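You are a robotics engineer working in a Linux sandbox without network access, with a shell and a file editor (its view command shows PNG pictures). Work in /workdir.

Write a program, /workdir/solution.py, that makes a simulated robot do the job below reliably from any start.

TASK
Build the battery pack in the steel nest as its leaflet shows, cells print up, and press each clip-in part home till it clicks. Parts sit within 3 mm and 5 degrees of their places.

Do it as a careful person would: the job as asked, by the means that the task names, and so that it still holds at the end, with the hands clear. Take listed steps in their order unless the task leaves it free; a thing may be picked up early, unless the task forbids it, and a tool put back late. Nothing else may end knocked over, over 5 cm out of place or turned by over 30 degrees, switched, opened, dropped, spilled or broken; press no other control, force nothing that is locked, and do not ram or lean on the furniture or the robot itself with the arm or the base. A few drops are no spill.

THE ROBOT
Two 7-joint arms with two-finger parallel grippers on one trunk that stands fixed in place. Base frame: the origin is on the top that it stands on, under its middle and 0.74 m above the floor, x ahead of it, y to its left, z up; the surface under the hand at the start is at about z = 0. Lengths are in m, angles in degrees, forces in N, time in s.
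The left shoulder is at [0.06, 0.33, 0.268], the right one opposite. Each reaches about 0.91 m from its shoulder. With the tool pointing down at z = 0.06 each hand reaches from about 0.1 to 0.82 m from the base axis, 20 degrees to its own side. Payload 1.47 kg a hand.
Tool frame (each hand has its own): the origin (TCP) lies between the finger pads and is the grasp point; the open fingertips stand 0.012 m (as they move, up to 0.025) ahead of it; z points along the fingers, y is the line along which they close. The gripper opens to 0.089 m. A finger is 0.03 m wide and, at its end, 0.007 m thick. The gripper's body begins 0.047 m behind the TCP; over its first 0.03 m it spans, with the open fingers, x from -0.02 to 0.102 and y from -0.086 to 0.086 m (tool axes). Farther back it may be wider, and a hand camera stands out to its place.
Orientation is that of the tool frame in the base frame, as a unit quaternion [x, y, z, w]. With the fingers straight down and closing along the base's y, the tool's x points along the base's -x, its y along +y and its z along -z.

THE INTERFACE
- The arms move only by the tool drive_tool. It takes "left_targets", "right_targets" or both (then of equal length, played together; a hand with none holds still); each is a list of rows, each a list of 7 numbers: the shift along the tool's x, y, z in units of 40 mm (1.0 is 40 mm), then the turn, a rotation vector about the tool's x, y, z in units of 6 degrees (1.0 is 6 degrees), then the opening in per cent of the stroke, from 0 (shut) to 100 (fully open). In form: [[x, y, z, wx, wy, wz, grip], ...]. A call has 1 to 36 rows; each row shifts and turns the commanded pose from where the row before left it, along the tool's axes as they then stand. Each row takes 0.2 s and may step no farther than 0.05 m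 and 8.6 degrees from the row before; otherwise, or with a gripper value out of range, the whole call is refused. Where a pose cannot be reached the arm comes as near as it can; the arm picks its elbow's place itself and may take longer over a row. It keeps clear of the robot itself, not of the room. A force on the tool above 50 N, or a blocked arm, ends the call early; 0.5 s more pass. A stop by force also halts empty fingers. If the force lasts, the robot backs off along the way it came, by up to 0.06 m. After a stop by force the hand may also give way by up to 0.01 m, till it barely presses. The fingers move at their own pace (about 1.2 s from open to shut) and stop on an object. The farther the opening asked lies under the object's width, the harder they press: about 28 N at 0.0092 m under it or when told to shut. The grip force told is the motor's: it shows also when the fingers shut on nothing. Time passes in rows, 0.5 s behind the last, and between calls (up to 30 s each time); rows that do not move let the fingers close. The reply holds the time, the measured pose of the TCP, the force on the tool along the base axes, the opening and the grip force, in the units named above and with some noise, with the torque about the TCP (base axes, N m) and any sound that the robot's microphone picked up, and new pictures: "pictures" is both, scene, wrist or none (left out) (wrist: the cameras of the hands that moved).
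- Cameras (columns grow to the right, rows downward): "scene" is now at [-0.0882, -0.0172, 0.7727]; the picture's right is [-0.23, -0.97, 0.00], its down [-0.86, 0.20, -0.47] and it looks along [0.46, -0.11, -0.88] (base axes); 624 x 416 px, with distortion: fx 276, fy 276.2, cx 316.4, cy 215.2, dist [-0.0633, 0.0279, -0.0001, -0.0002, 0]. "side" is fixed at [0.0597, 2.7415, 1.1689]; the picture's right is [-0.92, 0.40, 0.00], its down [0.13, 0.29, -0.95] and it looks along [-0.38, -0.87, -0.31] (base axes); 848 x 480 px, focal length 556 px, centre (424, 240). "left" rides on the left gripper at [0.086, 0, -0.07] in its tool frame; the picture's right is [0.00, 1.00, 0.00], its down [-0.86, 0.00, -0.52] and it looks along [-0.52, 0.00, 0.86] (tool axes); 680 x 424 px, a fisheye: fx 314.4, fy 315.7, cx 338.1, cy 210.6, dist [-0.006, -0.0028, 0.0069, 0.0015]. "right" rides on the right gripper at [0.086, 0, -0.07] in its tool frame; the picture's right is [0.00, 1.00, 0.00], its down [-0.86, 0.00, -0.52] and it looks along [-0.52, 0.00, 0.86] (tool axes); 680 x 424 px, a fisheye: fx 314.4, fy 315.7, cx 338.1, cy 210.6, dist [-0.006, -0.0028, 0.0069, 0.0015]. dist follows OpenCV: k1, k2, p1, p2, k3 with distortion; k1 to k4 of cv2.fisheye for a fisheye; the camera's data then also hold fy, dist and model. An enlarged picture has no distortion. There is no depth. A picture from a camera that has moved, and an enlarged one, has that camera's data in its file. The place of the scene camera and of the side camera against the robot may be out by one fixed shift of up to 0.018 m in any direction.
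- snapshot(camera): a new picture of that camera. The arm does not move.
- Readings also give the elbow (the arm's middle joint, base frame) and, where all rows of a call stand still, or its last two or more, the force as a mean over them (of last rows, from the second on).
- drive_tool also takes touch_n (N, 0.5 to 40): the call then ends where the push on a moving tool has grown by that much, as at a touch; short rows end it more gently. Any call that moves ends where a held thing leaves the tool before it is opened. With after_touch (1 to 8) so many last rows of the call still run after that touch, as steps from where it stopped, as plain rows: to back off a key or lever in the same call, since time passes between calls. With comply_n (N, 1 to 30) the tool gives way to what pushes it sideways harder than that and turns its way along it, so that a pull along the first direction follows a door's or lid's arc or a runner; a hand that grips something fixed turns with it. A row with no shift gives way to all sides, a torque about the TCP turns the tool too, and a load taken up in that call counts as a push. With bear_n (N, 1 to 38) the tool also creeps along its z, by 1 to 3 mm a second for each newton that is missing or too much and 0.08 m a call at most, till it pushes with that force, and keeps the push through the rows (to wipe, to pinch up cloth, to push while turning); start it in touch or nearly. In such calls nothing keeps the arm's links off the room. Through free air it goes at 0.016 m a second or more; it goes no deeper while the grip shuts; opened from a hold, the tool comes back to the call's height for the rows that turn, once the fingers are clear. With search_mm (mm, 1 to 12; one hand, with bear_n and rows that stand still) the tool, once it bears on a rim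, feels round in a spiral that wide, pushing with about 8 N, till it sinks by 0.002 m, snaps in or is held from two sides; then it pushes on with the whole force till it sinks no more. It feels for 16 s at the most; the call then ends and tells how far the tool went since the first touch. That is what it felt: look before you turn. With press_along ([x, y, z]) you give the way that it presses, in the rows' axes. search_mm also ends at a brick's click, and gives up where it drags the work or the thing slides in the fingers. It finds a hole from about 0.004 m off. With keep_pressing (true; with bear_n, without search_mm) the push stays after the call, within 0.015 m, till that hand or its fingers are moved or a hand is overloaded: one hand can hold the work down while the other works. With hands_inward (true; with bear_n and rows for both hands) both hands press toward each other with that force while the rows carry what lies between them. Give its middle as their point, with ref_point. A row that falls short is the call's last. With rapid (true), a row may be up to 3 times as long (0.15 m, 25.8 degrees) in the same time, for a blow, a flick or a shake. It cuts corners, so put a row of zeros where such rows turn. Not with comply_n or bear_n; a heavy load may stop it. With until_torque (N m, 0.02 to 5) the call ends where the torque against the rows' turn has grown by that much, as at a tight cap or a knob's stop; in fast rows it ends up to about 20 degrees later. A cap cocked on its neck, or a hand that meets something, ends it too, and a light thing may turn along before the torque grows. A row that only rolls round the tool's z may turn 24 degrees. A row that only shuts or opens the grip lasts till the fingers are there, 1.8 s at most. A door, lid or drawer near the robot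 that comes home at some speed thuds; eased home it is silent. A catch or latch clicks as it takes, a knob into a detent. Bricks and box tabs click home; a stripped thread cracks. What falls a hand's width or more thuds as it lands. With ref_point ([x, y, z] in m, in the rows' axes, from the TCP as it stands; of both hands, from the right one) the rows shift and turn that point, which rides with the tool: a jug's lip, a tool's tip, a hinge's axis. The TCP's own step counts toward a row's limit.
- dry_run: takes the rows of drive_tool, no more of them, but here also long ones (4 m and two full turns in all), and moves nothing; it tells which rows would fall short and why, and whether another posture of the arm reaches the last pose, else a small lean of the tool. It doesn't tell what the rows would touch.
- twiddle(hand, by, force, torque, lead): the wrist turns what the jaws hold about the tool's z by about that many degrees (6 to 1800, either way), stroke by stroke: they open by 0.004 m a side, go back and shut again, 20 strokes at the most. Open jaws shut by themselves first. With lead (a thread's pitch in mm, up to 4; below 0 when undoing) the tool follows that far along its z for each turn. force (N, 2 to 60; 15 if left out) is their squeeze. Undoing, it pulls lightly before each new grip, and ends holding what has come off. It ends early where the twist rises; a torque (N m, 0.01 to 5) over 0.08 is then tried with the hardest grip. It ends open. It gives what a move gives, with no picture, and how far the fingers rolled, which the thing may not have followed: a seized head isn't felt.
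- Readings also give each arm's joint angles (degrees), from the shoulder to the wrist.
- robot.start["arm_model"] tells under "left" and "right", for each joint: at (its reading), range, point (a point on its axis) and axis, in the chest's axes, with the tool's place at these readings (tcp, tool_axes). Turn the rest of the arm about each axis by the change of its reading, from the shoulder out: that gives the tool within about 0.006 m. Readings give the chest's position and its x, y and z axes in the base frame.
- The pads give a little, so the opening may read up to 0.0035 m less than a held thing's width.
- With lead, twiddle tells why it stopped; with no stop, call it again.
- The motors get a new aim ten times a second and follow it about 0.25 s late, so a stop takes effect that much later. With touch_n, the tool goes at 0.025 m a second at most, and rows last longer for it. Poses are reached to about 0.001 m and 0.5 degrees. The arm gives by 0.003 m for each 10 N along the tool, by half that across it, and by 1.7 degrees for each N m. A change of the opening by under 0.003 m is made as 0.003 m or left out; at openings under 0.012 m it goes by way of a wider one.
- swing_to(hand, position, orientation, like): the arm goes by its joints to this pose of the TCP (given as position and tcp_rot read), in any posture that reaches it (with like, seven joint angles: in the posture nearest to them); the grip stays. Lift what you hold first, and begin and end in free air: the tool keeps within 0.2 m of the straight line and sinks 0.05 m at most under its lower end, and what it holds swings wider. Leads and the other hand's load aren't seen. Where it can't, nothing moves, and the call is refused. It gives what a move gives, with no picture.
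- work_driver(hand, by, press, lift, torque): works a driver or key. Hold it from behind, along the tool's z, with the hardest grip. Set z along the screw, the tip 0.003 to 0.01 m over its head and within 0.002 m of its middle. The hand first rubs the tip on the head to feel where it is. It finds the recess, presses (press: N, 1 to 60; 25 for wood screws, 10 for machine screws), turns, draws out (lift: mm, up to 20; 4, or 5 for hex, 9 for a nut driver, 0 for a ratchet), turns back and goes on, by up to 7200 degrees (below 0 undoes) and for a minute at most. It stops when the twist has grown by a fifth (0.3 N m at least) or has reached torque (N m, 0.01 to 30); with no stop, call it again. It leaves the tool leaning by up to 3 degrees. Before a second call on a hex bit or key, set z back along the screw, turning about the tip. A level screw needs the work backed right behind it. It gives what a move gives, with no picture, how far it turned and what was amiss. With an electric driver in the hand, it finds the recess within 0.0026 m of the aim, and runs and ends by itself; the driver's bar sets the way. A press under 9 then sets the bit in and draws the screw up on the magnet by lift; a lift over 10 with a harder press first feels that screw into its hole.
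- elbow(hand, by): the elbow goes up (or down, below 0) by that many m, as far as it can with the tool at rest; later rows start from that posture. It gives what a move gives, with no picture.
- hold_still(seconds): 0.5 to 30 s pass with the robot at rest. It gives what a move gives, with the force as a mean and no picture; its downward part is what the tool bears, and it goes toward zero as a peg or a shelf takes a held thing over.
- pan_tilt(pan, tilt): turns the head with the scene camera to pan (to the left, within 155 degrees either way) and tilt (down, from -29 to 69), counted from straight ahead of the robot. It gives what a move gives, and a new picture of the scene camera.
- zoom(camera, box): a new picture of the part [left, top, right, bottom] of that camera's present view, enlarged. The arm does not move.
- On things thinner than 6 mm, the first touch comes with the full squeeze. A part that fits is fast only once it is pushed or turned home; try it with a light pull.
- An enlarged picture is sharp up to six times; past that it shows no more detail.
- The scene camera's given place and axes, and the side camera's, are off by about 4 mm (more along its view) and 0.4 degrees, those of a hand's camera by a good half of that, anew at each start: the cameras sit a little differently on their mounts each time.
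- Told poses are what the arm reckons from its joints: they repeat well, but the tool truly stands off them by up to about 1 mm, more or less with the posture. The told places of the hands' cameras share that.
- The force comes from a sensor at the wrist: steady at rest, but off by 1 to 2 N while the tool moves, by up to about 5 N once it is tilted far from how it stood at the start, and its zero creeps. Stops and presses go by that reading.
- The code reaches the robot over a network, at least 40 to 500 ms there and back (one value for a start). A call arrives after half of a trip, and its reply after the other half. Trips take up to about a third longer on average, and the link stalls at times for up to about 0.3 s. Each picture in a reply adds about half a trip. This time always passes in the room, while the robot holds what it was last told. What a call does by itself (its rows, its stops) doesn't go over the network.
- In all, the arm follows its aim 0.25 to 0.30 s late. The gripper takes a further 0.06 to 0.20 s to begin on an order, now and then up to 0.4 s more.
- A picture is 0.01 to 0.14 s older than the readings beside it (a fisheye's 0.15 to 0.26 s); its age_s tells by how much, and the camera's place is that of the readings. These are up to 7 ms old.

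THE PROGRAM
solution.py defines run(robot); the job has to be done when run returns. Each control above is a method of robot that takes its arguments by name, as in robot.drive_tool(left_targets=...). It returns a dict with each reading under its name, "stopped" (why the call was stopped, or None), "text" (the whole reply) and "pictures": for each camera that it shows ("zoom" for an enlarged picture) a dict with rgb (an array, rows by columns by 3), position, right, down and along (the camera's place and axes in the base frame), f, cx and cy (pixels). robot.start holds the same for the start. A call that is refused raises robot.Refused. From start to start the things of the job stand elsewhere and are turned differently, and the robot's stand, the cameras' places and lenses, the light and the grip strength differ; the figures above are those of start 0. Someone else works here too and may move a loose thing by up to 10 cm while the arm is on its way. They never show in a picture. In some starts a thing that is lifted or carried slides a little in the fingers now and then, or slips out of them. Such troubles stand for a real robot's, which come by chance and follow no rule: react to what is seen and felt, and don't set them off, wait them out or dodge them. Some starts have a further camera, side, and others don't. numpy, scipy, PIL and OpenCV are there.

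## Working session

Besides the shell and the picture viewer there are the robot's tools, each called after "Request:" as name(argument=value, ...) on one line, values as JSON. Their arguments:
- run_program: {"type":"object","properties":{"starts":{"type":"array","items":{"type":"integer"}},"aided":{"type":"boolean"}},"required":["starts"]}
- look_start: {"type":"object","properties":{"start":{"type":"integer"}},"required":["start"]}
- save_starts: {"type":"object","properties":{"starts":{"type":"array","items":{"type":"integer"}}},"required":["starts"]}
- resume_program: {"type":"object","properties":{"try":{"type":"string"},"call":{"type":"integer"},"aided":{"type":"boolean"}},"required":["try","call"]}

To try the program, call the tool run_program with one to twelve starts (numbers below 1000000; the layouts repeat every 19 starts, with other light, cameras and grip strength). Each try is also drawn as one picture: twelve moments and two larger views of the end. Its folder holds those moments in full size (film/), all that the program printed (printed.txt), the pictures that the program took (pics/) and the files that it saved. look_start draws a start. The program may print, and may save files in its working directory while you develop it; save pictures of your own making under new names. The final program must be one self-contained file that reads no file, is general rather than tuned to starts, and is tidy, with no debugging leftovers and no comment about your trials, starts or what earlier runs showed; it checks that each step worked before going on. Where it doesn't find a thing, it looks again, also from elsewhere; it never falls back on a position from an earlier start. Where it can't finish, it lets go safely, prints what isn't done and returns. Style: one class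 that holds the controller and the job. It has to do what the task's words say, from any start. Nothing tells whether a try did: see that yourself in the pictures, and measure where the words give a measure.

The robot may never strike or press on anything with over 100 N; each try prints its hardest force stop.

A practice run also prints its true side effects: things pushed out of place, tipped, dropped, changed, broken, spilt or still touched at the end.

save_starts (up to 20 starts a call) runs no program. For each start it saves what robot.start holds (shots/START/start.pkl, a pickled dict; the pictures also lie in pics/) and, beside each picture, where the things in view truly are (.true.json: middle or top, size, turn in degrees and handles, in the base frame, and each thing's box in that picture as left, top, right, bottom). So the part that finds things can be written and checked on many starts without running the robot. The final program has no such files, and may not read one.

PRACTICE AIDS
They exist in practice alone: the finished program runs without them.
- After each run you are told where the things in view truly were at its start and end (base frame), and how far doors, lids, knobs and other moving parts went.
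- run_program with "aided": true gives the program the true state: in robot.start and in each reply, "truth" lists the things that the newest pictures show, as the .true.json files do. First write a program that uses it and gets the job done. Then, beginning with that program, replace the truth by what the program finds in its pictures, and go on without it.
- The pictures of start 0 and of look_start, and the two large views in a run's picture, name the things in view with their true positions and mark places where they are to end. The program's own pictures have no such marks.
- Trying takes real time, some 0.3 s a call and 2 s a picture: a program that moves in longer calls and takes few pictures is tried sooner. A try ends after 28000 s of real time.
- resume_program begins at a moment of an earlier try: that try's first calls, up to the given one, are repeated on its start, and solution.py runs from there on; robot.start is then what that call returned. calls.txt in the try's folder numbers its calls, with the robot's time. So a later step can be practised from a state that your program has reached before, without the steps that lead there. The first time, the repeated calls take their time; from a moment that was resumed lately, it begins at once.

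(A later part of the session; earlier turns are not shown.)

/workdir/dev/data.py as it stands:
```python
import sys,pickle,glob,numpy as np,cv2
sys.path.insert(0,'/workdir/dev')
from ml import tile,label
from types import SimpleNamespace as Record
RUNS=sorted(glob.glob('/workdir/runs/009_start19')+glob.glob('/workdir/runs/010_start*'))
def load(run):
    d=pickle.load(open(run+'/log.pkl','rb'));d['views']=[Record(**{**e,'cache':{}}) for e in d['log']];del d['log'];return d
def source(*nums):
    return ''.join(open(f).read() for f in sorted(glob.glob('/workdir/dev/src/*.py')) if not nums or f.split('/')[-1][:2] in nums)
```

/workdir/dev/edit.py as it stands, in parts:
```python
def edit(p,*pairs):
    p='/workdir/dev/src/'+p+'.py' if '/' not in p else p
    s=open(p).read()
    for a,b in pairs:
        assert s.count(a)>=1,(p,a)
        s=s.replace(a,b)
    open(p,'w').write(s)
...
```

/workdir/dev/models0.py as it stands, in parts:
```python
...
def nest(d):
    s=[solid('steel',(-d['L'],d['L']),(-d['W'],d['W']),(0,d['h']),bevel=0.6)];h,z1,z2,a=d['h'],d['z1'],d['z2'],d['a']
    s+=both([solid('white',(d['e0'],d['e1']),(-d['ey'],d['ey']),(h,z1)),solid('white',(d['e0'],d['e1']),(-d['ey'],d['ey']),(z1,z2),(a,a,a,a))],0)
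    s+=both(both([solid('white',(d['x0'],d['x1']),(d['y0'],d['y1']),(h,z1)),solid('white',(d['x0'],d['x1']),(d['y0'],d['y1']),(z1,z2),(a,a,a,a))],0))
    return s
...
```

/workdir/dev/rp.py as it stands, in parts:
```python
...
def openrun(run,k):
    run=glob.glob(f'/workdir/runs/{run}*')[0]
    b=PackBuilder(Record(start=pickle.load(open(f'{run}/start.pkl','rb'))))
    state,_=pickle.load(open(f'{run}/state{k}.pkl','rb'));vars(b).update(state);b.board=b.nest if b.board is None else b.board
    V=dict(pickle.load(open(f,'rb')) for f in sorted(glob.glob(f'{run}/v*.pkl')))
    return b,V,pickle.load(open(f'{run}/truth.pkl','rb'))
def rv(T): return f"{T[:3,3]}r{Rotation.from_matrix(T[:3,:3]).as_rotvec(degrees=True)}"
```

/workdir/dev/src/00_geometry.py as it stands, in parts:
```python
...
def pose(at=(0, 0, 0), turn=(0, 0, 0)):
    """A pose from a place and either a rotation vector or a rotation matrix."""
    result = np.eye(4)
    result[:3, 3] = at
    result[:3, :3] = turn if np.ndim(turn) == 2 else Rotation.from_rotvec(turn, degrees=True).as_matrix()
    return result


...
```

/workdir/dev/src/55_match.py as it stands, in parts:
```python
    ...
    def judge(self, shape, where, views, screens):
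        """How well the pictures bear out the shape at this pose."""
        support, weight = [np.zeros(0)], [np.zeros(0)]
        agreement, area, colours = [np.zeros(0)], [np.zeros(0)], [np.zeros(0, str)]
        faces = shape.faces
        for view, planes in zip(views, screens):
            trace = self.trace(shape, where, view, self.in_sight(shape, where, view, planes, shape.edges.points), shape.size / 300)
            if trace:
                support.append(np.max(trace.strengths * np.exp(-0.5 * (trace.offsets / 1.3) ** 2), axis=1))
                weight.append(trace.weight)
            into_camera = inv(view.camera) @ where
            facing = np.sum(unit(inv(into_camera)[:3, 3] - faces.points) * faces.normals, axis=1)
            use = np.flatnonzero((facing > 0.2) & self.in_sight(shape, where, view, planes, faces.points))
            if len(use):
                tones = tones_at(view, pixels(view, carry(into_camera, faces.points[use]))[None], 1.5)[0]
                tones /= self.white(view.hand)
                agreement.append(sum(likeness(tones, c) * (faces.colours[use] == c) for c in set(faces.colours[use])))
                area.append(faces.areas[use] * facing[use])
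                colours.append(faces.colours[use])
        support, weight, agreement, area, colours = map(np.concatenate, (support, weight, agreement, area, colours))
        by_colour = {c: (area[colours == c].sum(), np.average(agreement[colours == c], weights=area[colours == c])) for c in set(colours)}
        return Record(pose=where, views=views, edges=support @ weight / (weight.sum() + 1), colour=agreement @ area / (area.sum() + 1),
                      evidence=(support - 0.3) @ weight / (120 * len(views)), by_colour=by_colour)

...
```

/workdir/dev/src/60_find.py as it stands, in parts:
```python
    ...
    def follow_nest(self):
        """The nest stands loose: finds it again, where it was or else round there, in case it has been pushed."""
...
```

```bash
cd /workdir/dev; cat src/10_shapes.py; cat mk.py; cat harness.py; cat rp.py; cat q6.py
```

```text
# ------------------------------------------------------------------------------------ shapes
# A shape is a list of six-sided solids. Each part is drawn as it sits in the pack: the origin is
# under its middle, x points to the pack's terminal end and z up.

FACES = np.array([[0, 2, 3, 1], [4, 5, 7, 6], [0, 1, 5, 4], [2, 6, 7, 3], [0, 4, 6, 2], [1, 3, 7, 5]])
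EDGES = [(*sorted(set(FACES[i]) & set(FACES[j])), i, j)
         for i, j in itertools.combinations(range(6), 2) if set(FACES[i]) & set(FACES[j])]


def solid(colour, x, y, z, taper=0.0, bevel=0.0):
    """A box from its three ranges; one number stands for a range about zero.

    taper draws the top in: on all sides, or by (low x, high x, low y, high y).
    """
    x, y, z = (r if np.ndim(r) else (-r, r) for r in (x, y, z))
    corners = lattice(z, y, x)[:, ::-1].copy()
    x0, x1, y0, y1 = np.broadcast_to(taper, 4)
    corners[4:, :2] += [[x0, y0], [-x1, y0], [x0, -y1], [-x1, -y1]]
    return [Record(colour=colour, corners=corners, bevel=bevel)]


def placed(solids, where):
    return [Record(colour=s.colour, corners=carry(where, s.corners), bevel=s.bevel) for s in solids]


def paired(solids, axis=1):
    """The solids together with their mirror images along the axis."""
    flip = 1 - 2 * np.eye(3)[axis]
    order = np.arange(8) ^ (1 << axis)
    return solids + [Record(colour=s.colour, corners=s.corners[order] * flip, bevel=s.bevel) for s in solids]


def post(colour, x, y, z, taper):
    """A box whose top, between the last two heights, is drawn in."""
    return solid(colour, x, y, z[:2]) + solid(colour, x, y, z[1:], taper)


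def socket(colour, at, outer, inner, z, lead_in):
    """Four walls round a hole that widens between the last two heights."""
    sides = post(colour, outer[0], (inner[1], outer[1]), z, (0, 0, lead_in, 0))
    ends = post(colour, (inner[0], outer[0]), outer[1], z, (lead_in, 0, 0, 0))
    return placed(paired(sides) + paired(ends, 0), pose((*at, 0)))


KIT_BOARD_THICKNESS = 8
DRAWINGS = {
    "nest": solid("steel", 88, 41.8, (3, 15), bevel=0.6)
    + paired(post("white", (73.7, 81.2), 18, (15, 17.5, 20.3), 1.45), 0)
    + paired(paired(post("white", (48.2, 68.2), (27.55, 35.1), (15, 17.5, 20.3), 1.45), 0)),
    "kit board": solid("beige", 280, (-85, 215), (-KIT_BOARD_THICKNESS, 0)),
    "fuse holder": socket("grey", (250, 25), (6, 12.7), (0.9, 7.6), (0, 5.5, 6.1), 0.35),
    "other holders": socket("grey", (250, 96.5), (10, 15), (7, 12), (0, 3.5, 5), 1)
    + solid("grey", (130, 135), (87, 112), (0, 8)) + solid("grey", (185, 190), (87, 112), (0, 8))
    + solid("grey", (145, 175), (163, 191), (0, 8)),
    "chassis": solid("black", 73, 26.95, (0, 7.75), bevel=0.6)
    + paired(post("black", (-66.9, -54.1), (18.64, 24.06), (7.75, 27.9, 29.9), 1.17)
             + post("black", (-1.95, 10.7), (18.64, 24.06), (7.75, 27.9, 29.9), 1.17)
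             + post("black", (10.65, 14.1), (12.05, 24.06), (7.75, 27.9, 29.9), 1.0)
             + post("black", (66.8, 70.5), (21, 24.06), (7.75, 13.9, 15.8), 1.0))
    + post("black", (-69.1, -66.7), 24.06, (7.75, 27.9, 29.9), 1.0)
    + socket("black", (22.35, 0), (7.8, 16.8), (5.3, 14.35), (7.75, 9.8, 11.3), 0.94),
    "protection board": solid("green", 16.95, 20.4, (0, 1.35))
    + socket("white", (8, 0), (8.8, 13.8), (6.23, 11.24), (1.35, 4.5, 6), 1.03)
    + socket("black", (-9, 0), (4.44, 10.85), (1.08, 7.47), (1.35, 8, 10), 1.25),
    "cell": solid("blue", 38, 17.95, (0, 10), bevel=1.2) + solid("amber", (31.2, 37.2), 17, (10, 10.1))
    + paired(solid("steel", (38, 44.3), (3.9, 9.1), (4.9, 5.2))),
    "spacer pad": solid("pink", 37.95, 18, (0, 4), bevel=0.3),
    "tab bridge": solid("white", 4, 12.9, (0, 1.2), -1.1) + solid("white", 5.1, 14, (1.2, 23.1))
    + paired(solid("copper", (-5.2, -0.5), (3.5, 9.5), (23.1, 23.2))
             + solid("copper", (-5.2, -5.1), (3.5, 9.5), (4, 23.1))),
    "terminal block": solid("black", 5.1, 10.1, (0, 1.3), -0.9) + post("black", 6, 11, (1.3, 31.6, 33.5), 1.26)
    + paired(solid("gold", 3.6, (0.5, 3.9), (33.5, 33.6)) + solid("gold", 3.6, (4.9, 8.3), (33.5, 33.6))),
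    "fuse": solid("red", 2.45, 9.5, (6.6, 18.45), bevel=0.5) + paired(solid("steel", 0.3, (2, 7.2), (0, 6.6))),
    "cover": paired(solid("yellow", 73.1, (24.5, 26.95), (0, 27.3))
                    + solid("yellow", 73.1, (11.6, 26.95), (27.3, 29.8)))
    + paired(solid("yellow", (70.7, 73.1), 26.95, (0, 27.3)), 0)
    + solid("yellow", (-73.1, 49.5), 26.95, (27.3, 29.8)) + solid("yellow", (62.8, 73.1), 26.95, (27.3, 29.8))
    + solid("black", (-61, 28.8), 19.75, (29.8, 29.95)),
    "terminal cap": solid("orange", 9.05, 14.05, (7.2, 10.75))
    + placed(socket("orange", (0, 0), (9, 14), (6.23, 11.23), (0, 5.7, 7.2), 0.96), pose((0, 0, 7.2), 180 * Y)),
}


def planes_of(solids):
    """The outward planes of the solids' faces: solid, face, (normal, offset)."""
    quads = np.array([s.corners for s in solids])[:, FACES]
    normals = unit(np.cross(quads[:, :, 2] - quads[:, :, 0], quads[:, :, 3] - quads[:, :, 1]))
    return np.dstack([normals, -np.sum(normals * quads.mean(2), axis=2)])


def heights_over(planes, points):
    """How far the points are outside the planes: face, solid, point."""
    return np.swapaxes(planes, 0, 1).astype(np.float32) @ np.c_[points, np.ones(len(points))].T.astype(np.float32)


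def inside(planes, points):
    return (heights_over(planes, points).max(0) < 0).any(0)


def hidden(planes, points, eye):
    """Which of the points one of the solids hides from the eye."""
    start, end = heights_over(planes, points) + 0.02, heights_over(planes, eye[None]) + 0.02
    near = ~((start > 0) & (end > 0)).any(0).all(1)
    start, slope = start[:, near], end[:, near] - start[:, near]
    crossing = -start / np.where(np.abs(slope) < 1e-6, 1e-6, slope)
    enter = np.where(slope < 0, crossing, 0).max(0, initial=0)
    leave = np.where(slope >= 0, crossing, 1).min(0, initial=1)
    return (enter < leave - 1e-4).any(0)


def edge_samples(solids, planes, step):
    """Points along the edges that show, with the edge's direction and its two faces' normals."""
    rows = []
    for body, faces in zip(solids, planes):
        for a, b, i, j in EDGES:
            along = body.corners[b] - body.corners[a]
            count = max(1, round(norm(along) / step)) if norm(along) > 1.4 else 0
            traits = [*unit(along), *faces[i, :3], *faces[j, :3], body.bevel]
            rows += [[*(body.corners[a] + along * (k + 0.5) / count), *traits] for k in range(count)]
    rows = np.array(rows)
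    points, along, first, second = (rows[:, k:k + 3] for k in (0, 3, 6, 9))
    buried, seam = True, False
    for own, other in ((first, second), (second, first)):
        inward = np.cross(along, own)
        inward *= -np.sign(np.sum(inward * other, axis=1))[:, None]
        covered = inside(planes, points + 0.2 * inward + 0.1 * own)
        beyond = points - 0.2 * inward
        goes_on = inside(planes, beyond - 0.03 * own) & ~inside(planes, beyond + 0.03 * own)
        buried, seam = buried & covered, seam | (goes_on & ~covered)
    rows = rows[~(buried | seam)]
    return Record(points=rows[:, :3], along=rows[:, 3:6], first=rows[:, 6:9], second=rows[:, 9:12], bevel=rows[:, 12:])


def face_samples(solids, planes, step):
    """Points spread over the faces that show, with their normals, colours and areas."""
    points, normals, colours, areas = [], [], [], []
    for body, faces in zip(solids, planes):
        for (a, b, c, d), plane in zip(body.corners[FACES], faces):
            sides = norm(b - a), norm(d - a)
            if min(sides) < 1.2:
                continue
            shares = lattice(*[(np.arange(n) + 0.5) / n for n in (max(2, round(side / step)) for side in sides)])
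            for u, v in shares:
                points.append((1 - v) * ((1 - u) * a + u * b) + v * ((1 - u) * d + u * c))
                normals.append(plane[:3])
                colours.append(body.colour)
                areas.append(sides[0] * sides[1] / len(shares))
    points, normals, colours, areas = map(np.array, (points, normals, colours, areas))
    show = ~inside(planes, points + 0.05 * normals)
    return Record(points=points[show], normals=normals[show], colours=colours[show], areas=areas[show])


def shape_of(solids):
    corners = np.concatenate([s.corners for s in solids])
    low, high = corners.min(0), corners.max(0)
    size, planes = norm(high - low), planes_of(solids)
    return Record(solids=solids, planes=planes, corners=corners, low=low, high=high, middle=(low + high) / 2, size=size,
                  edges=edge_samples(solids, planes, size / 40), faces=face_samples(solids, planes, size / 18))


def apart(shape, a, b):
    """How far any corner of the shape moves from pose a to pose b."""
    return norm(carry(a, shape.corners) - carry(b, shape.corners), axis=1).max()


def twins(shape, where, axes):
    """The pose, and what a half turn about each of the axes through the shape's middle makes of it."""
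    return [where] + [where @ pose(shape.middle) @ pose(turn=180 * axis) @ pose(-shape.middle) for axis in axes]


def levelled(shape, where):
    """The pose turned about the shape's middle till it lies flat, with its lowest point as high as before."""
    up = np.argmax(np.abs(where[2, :3]))
    middle = pose(carry(where, shape.middle[None])[0])
    flat = middle @ pose(turn=turn_onto(Z, where[:3, up] * np.sign(where[2, up]))) @ inv(middle) @ where
    return shifted(flat, (carry(where, shape.corners)[:, 2].min() - carry(flat, shape.corners)[:, 2].min()) * Z)


def resting_turns(shape, tilts):
    """The ways in which a shape can lie: on any face that it can stand on, the broad ones also tilted."""
    turns, extent = [], shape.high - shape.low
    for up in np.vstack([np.eye(3), -np.eye(3)]):
        footing = extent[up == 0].min() / (extent @ np.abs(up))
        if footing > 0.1:
            flat = pose(turn=turn_onto(Z, up))
            leans = [pose(turn=tilt * np.array([np.cos(a), np.sin(a), 0])) for tilt in tilts if footing > 0.9
                     for a in np.linspace(0, 2 * np.pi, tilt // 2, endpoint=False)]
            turns += [pose(turn=yaw * Z) @ lean @ flat for lean in [np.eye(4)] + leans for yaw in range(0, 360, 9)]
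    return np.array(turns) @ pose(-shape.middle)


SHAPES = {kind: shape_of(solids) for kind, solids in DRAWINGS.items()}
SHAPES["kit"] = shape_of(DRAWINGS["kit board"] + DRAWINGS["nest"])
RESTING = {kind: resting_turns(shape, (12, 24)) for kind, shape in SHAPES.items()}
RESTING["kit"] = np.array([pose(turn=yaw * Z) for yaw in range(0, 360, 2)]) @ pose(-SHAPES["kit"].middle)

# What is fixed to the kit board. Its frame has its origin under the nest's usual place.
BOARD_SOLIDS = DRAWINGS["kit board"] + DRAWINGS["fuse holder"] + DRAWINGS["other holders"]

# The colour that tells which way round a part lies, where its outline hardly does.
MARKS = {"tab bridge": "copper", "terminal block": "gold", "cell": "amber"}

# The parts that squash in a grip.
SOFT = {"spacer pad"}

# The axes about which a half turn leaves a part as it was.
SYMMETRIES = {"spacer pad": (X, Y, Z), "terminal block": (Z,), "fuse": (Z,), "terminal cap": (Z,)}

# The leaflet's steps: the part, its place on the chassis, and whether it clips in.
STEPS = [("chassis", (0, 0, 0), False), ("protection board", (48, 0, 11.2), True), ("cell", (-28, 0, 7.8), False),
         ("spacer pad", (-28, 0, 17.8), False), ("cell", (-28, 0, 21.8), False), ("tab bridge", (22.35, 0, 7.8), True),
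         ("terminal block", (56, 0, 12.6), True), ("fuse", (39, 0, 14.6), True), ("cover", (0, 0, 7.8), True),
         ("terminal cap", (56, 0, 39), True)]
CHASSIS_IN_NEST = pose((0, 0, 15))
BLOCK_IN_HOLDER = pose((250, 96.5, 0))
FUSE_IN_HOLDER = pose((250, 25, 0))
FUSE_HOLDER = shape_of(placed(DRAWINGS["fuse holder"], inv(FUSE_IN_HOLDER)))


def alike(kind, where):
    """The poses in which a part of this kind lies as it does in the given one."""
    return twins(SHAPES[kind], where, SYMMETRIES.get(kind, ()))


# -------------------------------------------------------------------- the hand and the robot
# The hand is drawn in its tool frame.

PAD_HALF_WIDTH = 14.7
PAD_LENGTH = 38.8
FULL_OPENING = 88.9
HAND_BODY = (solid("white", 27, 52, (-100, -47)) + solid("white", 38, 50, (-170, -100))
             + solid("black", (-62, -35), 18, (-127, -82)) + solid("black", (68, 108), 24, (-106, -65))
             + solid("white", 48, 48, (-290, -170)))


def finger_reach(opening):
    """How far the fingertips stand ahead of the tool's origin."""
    return 24.05 - 55 * (1 - np.sqrt(1 - ((opening / 2 - 9) / 55) ** 2))


def fingertips(opening):
    """The pad, the plate and the rib of each finger."""
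    side, tip = opening / 2, finger_reach(opening)
    return paired(solid("black", PAD_HALF_WIDTH, (side - 0.1, side + 2.1), (tip - PAD_LENGTH, tip), bevel=0.4)
                  + solid("black", 15.5, (side + 2.1, side + 7.1), (tip - PAD_LENGTH, tip - 0.9))
                  + solid("black", 7.6, (side + 7.1, side + 14), (tip - PAD_LENGTH, tip - 10.3)))


def knuckles(opening):
    side, root = opening / 2, finger_reach(opening) - PAD_LENGTH
    return paired(solid("black", 14, (side + 1, side + 46), (-60, root), (0, 0, 0, 26)))


def finger_solids(opening):
    return fingertips(opening) + knuckles(opening)


def wire_points(solids, step):
    """Points along all edges of the solids."""
    ends = [s.corners[[a, b]] for s in solids for a, b, _, _ in EDGES]
    return np.concatenate([np.linspace(a, b, int(norm(b - a) / step) + 2) for a, b in ends])


HAND_BODY_POINTS = np.vstack([wire_points(HAND_BODY, 25), face_samples(HAND_BODY, planes_of(HAND_BODY), 25).points])


def hand_points(opening):
    return np.vstack([HAND_BODY_POINTS, wire_points(finger_solids(opening), 10)])


OPEN_FINGERS = shape_of(fingertips(FULL_OPENING))
ARM_COLUMN = solid("white", 55, 55, (0, 14)) + solid("white", 42, 42, (0, 340))
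HEAD_POLE = solid("black", (-110, 35), 40, (0, 800))

# The room that a hand leaves to the robot itself, as upright posts: x, y, radius and height.
HEAD_POSTS = [(-50, 0, 50, 800)]
OWN_POSTS = [(0, 0, 69, 140), (0, 0, 55, 280), (20, 0, 60, 60)]
OTHER_ARM_POSTS = [(0, 0, 115, 650)]
POSTURE_SEEDS = np.array([[0, 0, 0, 120, 0, 60, 0], [-60, 0, 60, 140, 60, 60, 0], [60, 0, -60, 140, -60, 60, 0],
                          [0, 10, 30, 150, 140, 0, 0], [0, 10, -30, 150, -140, 0, 0]], float)

# Room that is left for whatever else stands on the table: round the kit board (in its frame),
# and everywhere as long as the kit board has not been found.
OUTSKIRTS = (solid("", (370, 900), 700, (0, 140)) + solid("", (-900, -400), 700, (0, 140))
             + solid("", (-400, -305), 700, (0, 30))
             + [s for k in range(8) for s in solid("", 900, (250 + 20 * k, 700), (0, 35 * (k + 1)))])
UNEXPLORED = solid("", 1200, 1200, (0, 250))

"""mk.py [plain] [state.pkl] : builds solution.py"""
import sys,glob
src=''.join(open(f).read() for f in sorted(glob.glob('/workdir/dev/src/*.py')))
if 'plain' not in sys.argv:
    st=[a for a in sys.argv[1:] if a.endswith('.pkl')]
    src+=f"\n_VERBOSE={'v' in sys.argv}\n_KEEP={'keep' in sys.argv}\n_ONE={'one' in sys.argv}\n_RESUME={__import__('os').path.abspath(st[0]) if st else ''!r}\n"+open('/workdir/dev/harness.py').read()
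    if st:
        import pickle;print('resume at call',pickle.load(open(st[0],'rb'))[1])
compile(src,'solution.py','exec');open('/workdir/solution.py','w').write(src)


# ======================= development harness =======================
import time as _time, pickle as _pickle, traceback as _tb, sys as _sys
np.set_printoptions(suppress=True, linewidth=220, precision=1)
_LOG = open("log.txt", "w")
_S = Record(depth=0, calls=0, truth={}, t0=_time.time(), fits=[], n=0, b=None, gap=0)
def _log(*a):
    print("  " * _S.depth, *a, sep="", file=_LOG, flush=True)
class _Robot:
    def __init__(self, robot):
        self._r, self.start, self.Refused = robot, robot.start, robot.Refused
    def __getattr__(self, name):
        def call(**kw):
            _S.calls += 1
            try: r = getattr(self._r, name)(**kw)
            except self.Refused as e:
                _log(f"#{_S.calls} {name} REFUSED {e}"); raise
            for t in (r.get("truth") or {}).get("things", []) if isinstance(r.get("truth"), dict) else (r.get("truth") or []):
                _S.truth.setdefault(t["name"], []).append((_S.calls, t))
            if name in ("drive_tool", "swing_to"):
                h = _S.b.working or "right"
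                opts = {k: v for k, v in kw.items() if "targets" not in k and name == "drive_tool"}
                extra = [l for l in r["text"].split("\n") if any(w in l.lower() for w in ("sound", "click", "thud", "crack", "heard"))]
                up = [_sys._getframe(k).f_code.co_name for k in (2, 3)]
                if opts and (r["stopped"] or opts.get("touch_n") != 3) or r["stopped"] or up == ["set_opening", "pick"] and r[h+'_opening'] * 1000 < _S.gap - 1 or up[0] == "bear_down" or extra:
                    _log(f"#{_S.calls} {name[:5]} {opts} p{1000*np.array(r[h+'_position'])} F{np.array(r[h+'_wrist_force'])} gap{1000*r[h+'_opening']:.1f} g{r[h+'_grasp_force']:.0f} {'TOUCH' if 'changed by as much' in (r['stopped'] or '') else (r['stopped'] or '')[:170]} {extra or ''}")
                if r[h + "_elbow"][2] < 0.3: _log(f"#{_S.calls} ELBOW {1000*np.array(r[h+'_elbow'])} j{np.array(r[h+'_joint angles'])}")
                _S.gap = 1000 * r[h + '_opening']
            if name == "dry_run" and "fall short" in r["text"]:
                _log(f"#{_S.calls} dry: {r['text'].partition('(')[2][:70]!r}")
            return r
        return call
def _pose(T):
    b = _S.b
    if T is None: return "None"
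    R = inv(b.nest) @ T if b.nest is not None else T
    return f"{R[:3,3]}r{Rotation.from_matrix(R[:3,:3]).as_rotvec(degrees=True)}"
def _short(x):
    if isinstance(x, Record):
        if hasattr(x, "kind"): return x.kind
        if hasattr(x, "edges") and hasattr(x, "pose"): return f"e{x.edges:.2f} c{x.colour:.2f} ev{x.evidence:.2f} st{x.strain:.0f} {_pose(x.pose)}" + (f" mk{x.marked:.1f}" if hasattr(x, "marked") else "")
        if hasattr(x, "grasp"): return f"{x.hand} {'rough' if x.rough else 'stand' if not x.goal.landmark else 'holder' if x.goal.landmark is FUSE_HOLDER else 'SEAT'} cost{x.costs[0]:.1f} w{x.width:.1f} lean{angle_between(x.grasp[:3,2],-Z):.0f}/{angle_between((x.goal.poses[0]@x.grip)[:3,2],-Z):.0f} tip{carry(x.grip,np.array([[0,0,finger_reach(x.width)]]))[0]}"
        return "."
    if isinstance(x, np.ndarray) and x.shape == (4, 4): return f"{x[:3,3]}r{Rotation.from_matrix(x[:3,:3]).as_rotvec(degrees=True)}"
    if isinstance(x, (float, np.floating)): return f"{x:.2f}"
    if isinstance(x, (list, tuple)): return "[" + ",".join(_short(y) for y in x[:10]) + "]"
    if isinstance(x, np.ndarray): return "."
    return str(x)
def _wrap(name, enter=True, args=1):
    f = getattr(PackBuilder, name)
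    def g(self, *a, **k):
        head = f"{name}({','.join(_short(x) for x in a[:args])})"
        if enter and name not in ("sight", "measure_load", "insert"): _log(f"{head} @{_S.calls} t{_time.time()-_S.t0:.0f}")
        _S.depth += enter
        try: r = f(self, *a, **k)
        finally: _S.depth -= enter
        if name in ("locate", "examine", "spot"): tail = " " + _pose(a[0].pose)
        elif name == "follow_nest": tail = " " + _short(inv(self.board) @ self.nest)
        elif name == "measure_load": tail = " " + _short(self.load.pose)
        elif name == "inspect": tail = " " + (_short(inv(self.pack() @ a[0].seat) @ a[0].pose) + " off" + f"{norm(self.off_seat(a[0])[:, :2], axis=1).max():.1f},{self.off_seat(a[0])[:, 2].max():.1f}" if a[0].pose is not None else "LOST")
        else: tail = ""
        if name in ("sight", "measure_load", "pick", "bring", "insert") and r is not None and r is not False and name != "measure_load": return r
        if (name != "travel" or not r) and not (name == "feel" and not r) and name not in ("press", "put_away"): _log(f"{'<' + name if enter else head} -> {_short(r)}{tail}")
        return r
    setattr(PackBuilder, name, g)
for _n in ("find_kit", "survey", "locate", "pick", "bring", "insert", "press", "inspect", "install", "sight", "measure_load", "put_away", "follow_nest"): _wrap(_n)
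for _n in ("spot", "best_plan", "feel", "travel", "park"): _wrap(_n, False)
_fit, _identify, _install = PackBuilder.fit, PackBuilder.identify, PackBuilder.install
def _overlay(b, shape, match, others, tag):
    ims = []
    for v in match.views[:3]:
        tr = b.trace(shape, match.pose, v, b.screens(v, others), shape.size / 300)
        im = np.ascontiguousarray((255 * (v.rgb / 255.) ** 0.8).astype(np.uint8))
        sc = 400 / im.shape[0]; im = cv2.resize(im, None, fx=sc, fy=sc, interpolation=cv2.INTER_AREA)
        if tr:
            for q, s in zip((tr.at + .5) * sc - .5, np.max(tr.strengths * np.exp(-0.5 * (tr.offsets / 1.3) ** 2), 1)):
                cv2.circle(im, (int(q[0] * 16), int(q[1] * 16)), 12, (0, 255, 255) if s > 0.25 else (255, 0, 255), -1, cv2.LINE_AA, 4)
        ims.append(im[:400])
    _S.n += 1
    if ims: cv2.imwrite(f"o{_S.n:03d}_{tag}.jpg", np.hstack(ims)[..., ::-1])
    return f"o{_S.n:03d}"
def _fit2(self, shape, start, views, others, *a, **k):
    m = _fit(self, shape, start, views, others, *a, **k)
    caller = _sys._getframe(1).f_code.co_name
    if caller == "<listcomp>": caller = _sys._getframe(2).f_code.co_name
    up = _sys._getframe(2).f_code.co_name
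    if caller == "<genexpr>" and self.load is None:
        _S.fits.append(m)
        if len(_S.fits) == 4:
            best = max(_S.fits, key=lambda m: m.evidence); _S.fits = []
            _log(f"fit inspect {_overlay(self, shape, best, others, 'inspect')} {_short(best)}")
    elif caller == "inspect":
        if m.edges < 0.7: _log(f"fit nest {_overlay(self, shape, m, others, 'nest')} {_short(m)}")
    elif caller not in ("tried", "<genexpr>") or caller == "<genexpr>" and np.allclose(start, views[0].tool @ self.load.pose) and a[1].max() < 5:
        _log(f"fit {caller} {_overlay(self, shape, m, others, caller.strip('<>'))} {_short(m)} d{(m.pose-start)[:3,3]}")
    return m
def _identify2(self, part, views, *a):
    m = _identify(self, part, views, *a)
    if len(views) > 1: _log(f"identify {_overlay(self, SHAPES[part.kind], m, self.scenery(without=part), 'id')} {_short(m)}")
    return m
def _install2(self, part):
    state = {k: v for k, v in vars(self).items() if k not in ("robot", "reading")}
    _pickle.dump((state, _S.calls), open(f"state{[p is part for p in self.parts].index(True)}.pkl", "wb"))
    return _install(self, part)
_drive = PackBuilder.drive
def _drive2(self, hand, ways, *a, **k):
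    before = self.aim[hand]
    r = _drive(self, hand, ways, *a, **k)
    if _VERBOSE and self.load:
        _log(f"DRV#{_S.calls} from{before[:3,3]} to{ways[-1][:3,3]} err{(self.tool(hand)-ways[-1])[:3,3]} rot{turn_between(ways[-1],self.tool(hand))} n{self.agreed[hand]} F{self.force(hand)}")
    return r
PackBuilder.drive = _drive2
_photo = PackBuilder.photo
def _photo2(self, *a):
    v = _photo(self, *a)
    if _KEEP: _pickle.dump((_S.calls, v), open(f"v{_S.calls:04d}.pkl", "wb"))
    return v
_measure = PackBuilder.measure_load
def _measure2(self):
    before, n = self.load.pose, _S.calls
    r = _measure(self)
    if _KEEP and _S.calls > n:
        l = self.load
        _pickle.dump(Record(c=_S.calls, kind=l.part.kind, prior=before, P=l.pose, width=l.width, gap=self.gap(l.hand), hand=l.hand, ok=r), open(f"m{_S.calls:04d}.pkl", "wb"))
    return r
PackBuilder.measure_load = _measure2
PackBuilder.fit, PackBuilder.identify, PackBuilder.install, PackBuilder.photo = _fit2, _identify2, _install2, _photo2
def run(robot):
    wrapped = _Robot(robot)
    if _RESUME: wrapped.start = _pickle.load(open(_RESUME.rsplit("/", 1)[0] + "/start.pkl", "rb"))
    _pickle.dump(dict(wrapped.start), open("start.pkl", "wb"))
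    b = _S.b = PackBuilder(wrapped)
    try:
        if _RESUME:
            state, _S.calls = _pickle.load(open(_RESUME, "rb"))
            vars(b).update(state); b.reading = robot.start
            if b.board is None: b.board = b.nest
            for p, q in zip(b.parts, PackBuilder(wrapped).parts): vars(p).update({k: v for k, v in vars(q).items() if k not in vars(p) or k == "seat"})
            for p in b.parts:
                if p.home: p.pose = b.pack() @ p.seat
            first = _S.calls
            for part in b.parts:
                if not part.home and not b.install(part): print("Not done", part.kind); break
                if _ONE and part.home and _S.calls > first: break
            b.park(b.working)
        else:
            b.build(); b.stand_clear()
            left = [p.kind for p in b.parts if not p.home]
            if left: print("Not done", left)
    except Exception:
        _log(_tb.format_exc()); print(_tb.format_exc()[-700:])
    _pickle.dump(_S.truth, open("truth.pkl", "wb"))
    print(f"calls {_S.calls} real {_time.time()-_S.t0:.0f}s home {sum(p.home for p in b.parts)}")
from p1 import *
import glob
np.set_printoptions(precision=1)
def openrun(run,k):
    run=glob.glob(f'/workdir/runs/{run}*')[0]
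    b=PackBuilder(Record(start=pickle.load(open(f'{run}/start.pkl','rb'))))
    state,_=pickle.load(open(f'{run}/state{k}.pkl','rb'));vars(b).update(state);b.board=b.nest if b.board is None else b.board
    V=dict(pickle.load(open(f,'rb')) for f in sorted(glob.glob(f'{run}/v*.pkl')))
    return b,V,pickle.load(open(f'{run}/truth.pkl','rb'))
def rv(T): return f"{T[:3,3]}r{Rotation.from_matrix(T[:3,:3]).as_rotvec(degrees=True)}"
from rp import *
b,V,T=openrun('031_start86',5)
b.can_take=lambda p:True
for k in (5,6,7,8,9):
    p=b.parts[k];t=time.time();plan=b.best_plan(p)
    print(p.kind,plan.hand,plan.rough,plan.costs[0],plan.width,rv(plan.grasp),round(time.time()-t))
    print(len(b.route(plan.hand,plan.grasp,plan.joints)),b.open_space(plan.hand,plan.grasp,plan.joints)[1],len(b.neighbours(p)),b.in_seat(p))
print(len(b.vantages('right',b.nest[:3,3],70,230,35,[V[max(V)]],Z)))
b.balance(V[sorted(V)[1]]);print(b.whites['right'][-1])
```

```bash
cd /workdir/dev; cat p1.py | head -20; cat > q7.py <<'EOF'
from rp import *
import time
b,V,T=openrun('035_start94',3)
ks=sorted(V)
print(ks[:16])
print([ (k,round(V[k].camera[2,3])) for k in ks[:16]])
print([p.kind for p in b.parts if p.home])
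true=b.nest.copy()
print(rv(true))
for n in T:
    if 'nest' in n: print(n,[(c,t.get('middle'),t.get('turn')) for c,t in T[n]][:: max(1,len(T[n])//6)])
EOF
python mk.py plain; python q7.py; grep -n "follow\|#30[0-9]\|#31[0-9]" /workdir/runs/035_start94/log.txt | head
```

```text
from data import *
import time
exec(source())
np.set_printoptions(suppress=True,linewidth=200,precision=2)
START=pickle.load(open('/workdir/shots/0/start.pkl','rb'))
def builder(): return PackBuilder(Record(start=START))
CAL=pickle.load(open('/workdir/dev/cal2.pkl','rb'))
def setup(run):
    d=load(run);b=builder();V=d['views']
    for v in V: v.camera=v.told@CAL[run]['cal'];v.screens=finger_solids(v.opening)+HAND_BODY[:1];v.distance=norm(v.camera[:3,3]-v.target)
    b.nest=b.fit(SHAPES['nest'],d['nest'],V[9:13],[],5,LEVEL).pose
    b.whites['right']=[pickle.load(open('/workdir/dev/white.pkl','rb'))[run[-2:]]]
    return b,V,d
def overlay(b,shape,T,v,others=[],size=300,gam=0.8):
    tr=b.trace(shape,T,v,b.in_sight(shape,T,v,b.screens(v,others),shape.edges.points),shape.size/300)
    im=(255*(v.rgb/255.)**gam).astype(np.uint8)
    if tr is None: return cv2.resize(im,(size,size))
    c=(tr.at.min(0)+tr.at.max(0))/2;h=(tr.at.max(0)-tr.at.min(0)).max()/2*1.15;sc=size/2/h
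    im=cv2.warpAffine(im,np.array([[sc,0,size/2-sc*c[0]],[0,sc,size/2-sc*c[1]]]),(size,size),flags=cv2.INTER_AREA)
    sup=np.max(tr.strengths*np.exp(-0.5*(tr.offsets/1.3)**2),1)
[4, 8, 12, 16, 21, 25, 29, 33, 37, 41, 45, 49, 53, 57, 61, 65]
[(4, 391), (8, 564), (12, 238), (16, 239), (21, 239), (25, 427), (29, 427), (33, 427), (37, 427), (41, 426), (45, 426), (49, 187), (53, 130), (57, 163), (61, 163), (65, 129)]
['chassis', 'protection board', 'cell']
[ 270.3 -279.8    7. ]r[  0.   0. -90.]
assembly nest [(10, None, None), (136, None, None), (246, None, None), (356, None, None), (466, None, None), (584, None, None), (703, None, None)]
154:    #304 drive {'touch_n': 2.5} p[ 265.6 -250.4   70.1] F[0.5 0.2 1.6] gap43.1 g1  
155:    #306 drive {} p[ 263.8 -249.6   73. ] F[-2.2  1.5  1.3] gap29.5 g2  
162:    #318 drive {} p[ 274.8 -253.6  152.4] F[-0.8  0.  -0.2] gap43.1 g0  
```

```bash
cd /workdir/dev; cat > q7.py <<'EOF'
from rp import *
import time
b,V,T=openrun('035_start94',0)
true=b.nest.copy()
for shift,yaw in (((0,0,0),0),((3,1,0),2),((30,-20,0),10),((-70,60,0),-25),((90,40,0),40)):
    b.nest=true@pose(shift,yaw*Z)
    seq=iter([12,16,21]*9)
    def look_at(target,radius,distance,*a):
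        return V[8] if radius>200 else V[next(seq)]
    b.look_at=look_at
    t=time.time();b.follow_nest()
    print(shift,yaw,rv(inv(true)@b.nest),round(time.time()-t,1))
EOF
python q7.py
```

```text
(0, 0, 0) 0 [0. 0. 0.]r[ 0.  0. -0.] 0.1
(3, 1, 0) 2 [ 0. -0.  0.]r[0. 0. 0.] 0.0
(30, -20, 0) 10 [-0. -0.  0.]r[0. 0. 0.] 0.2
(-70, 60, 0) -25 [-0. -0.  0.]r[0. 0. 0.] 0.1
(90, 40, 0) 40 [-0. -0.  0.]r[ 0.  0. -0.] 0.1
```

```bash
cd /workdir/dev; python - <<'EOF'
from edit import edit
edit('src/55_match.py',("/ (120 * len(views)),","/ (120 * max(1, len(views))),"))
EOF
cat edit.py; grep -n "120 \* max" src/55_match.py | awk '{print length($0)}'; python mk.py keep; python q6.py; df -h /workdir | tail -1; du -sh /workdir/runs
```

```text
def edit(p,*pairs):
    p='/workdir/dev/src/'+p+'.py' if '/' not in p else p
    s=open(p).read()
    for a,b in pairs:
        assert s.count(a)>=1,(p,a)
        s=s.replace(a,b)
    open(p,'w').write(s)
def between(p,a,b,new):
    p='/workdir/dev/src/'+p+'.py' if '/' not in p else p
    s=open(p).read();i=s.index(a);j=s.index(b,i+1) if b else len(s)
    open(p,'w').write(s[:i]+new+s[j:])
113
tab bridge right True 9.78106596420546 30.0 [ 168.  -186.7   36.2]r[112.8 119.4 -19.9] 8
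17 [ 36.5 -27.2  -2.9 140.1 -10.4  72.5 -55.6] 0 False
terminal block right True 6.632228125393478 34.0 [ 421.8 -375.3   32.2]r[-127.8 -126.8   -0. ] 10
12 [ -7.5 -25.3  -0.1 139.3  -0.1  66.  -97.1] 1 False
fuse right True 11.356407415245767 22.0 [163.8 -70.2  23.1]r[-180.    -3.9   -0. ] 6
28 [ 46.1 -17.3  -2.9 132.6  -1.   64.7  41.3] 0 False
cover right False 0.1578476745979979 53.9 [415.   30.7  50.8]r[ 83.1 159.6   0.3] 2
11 [ 46.5   4.3   0.2 109.9  -0.   65.6 -78.2] 0 False
terminal cap right False 0.18788905394577987 18.1 [ 484.2 -308.9   35.1]r[ 135.2 -118.8    0. ] 4
27 [  3.6 -25.8  -0.  139.7  -0.   66.1  86.2] 1 False
8
[0.8 0.8 0.7]
/dev/vda        252G   10G   72G  13% /
8.5G	/workdir/runs
```

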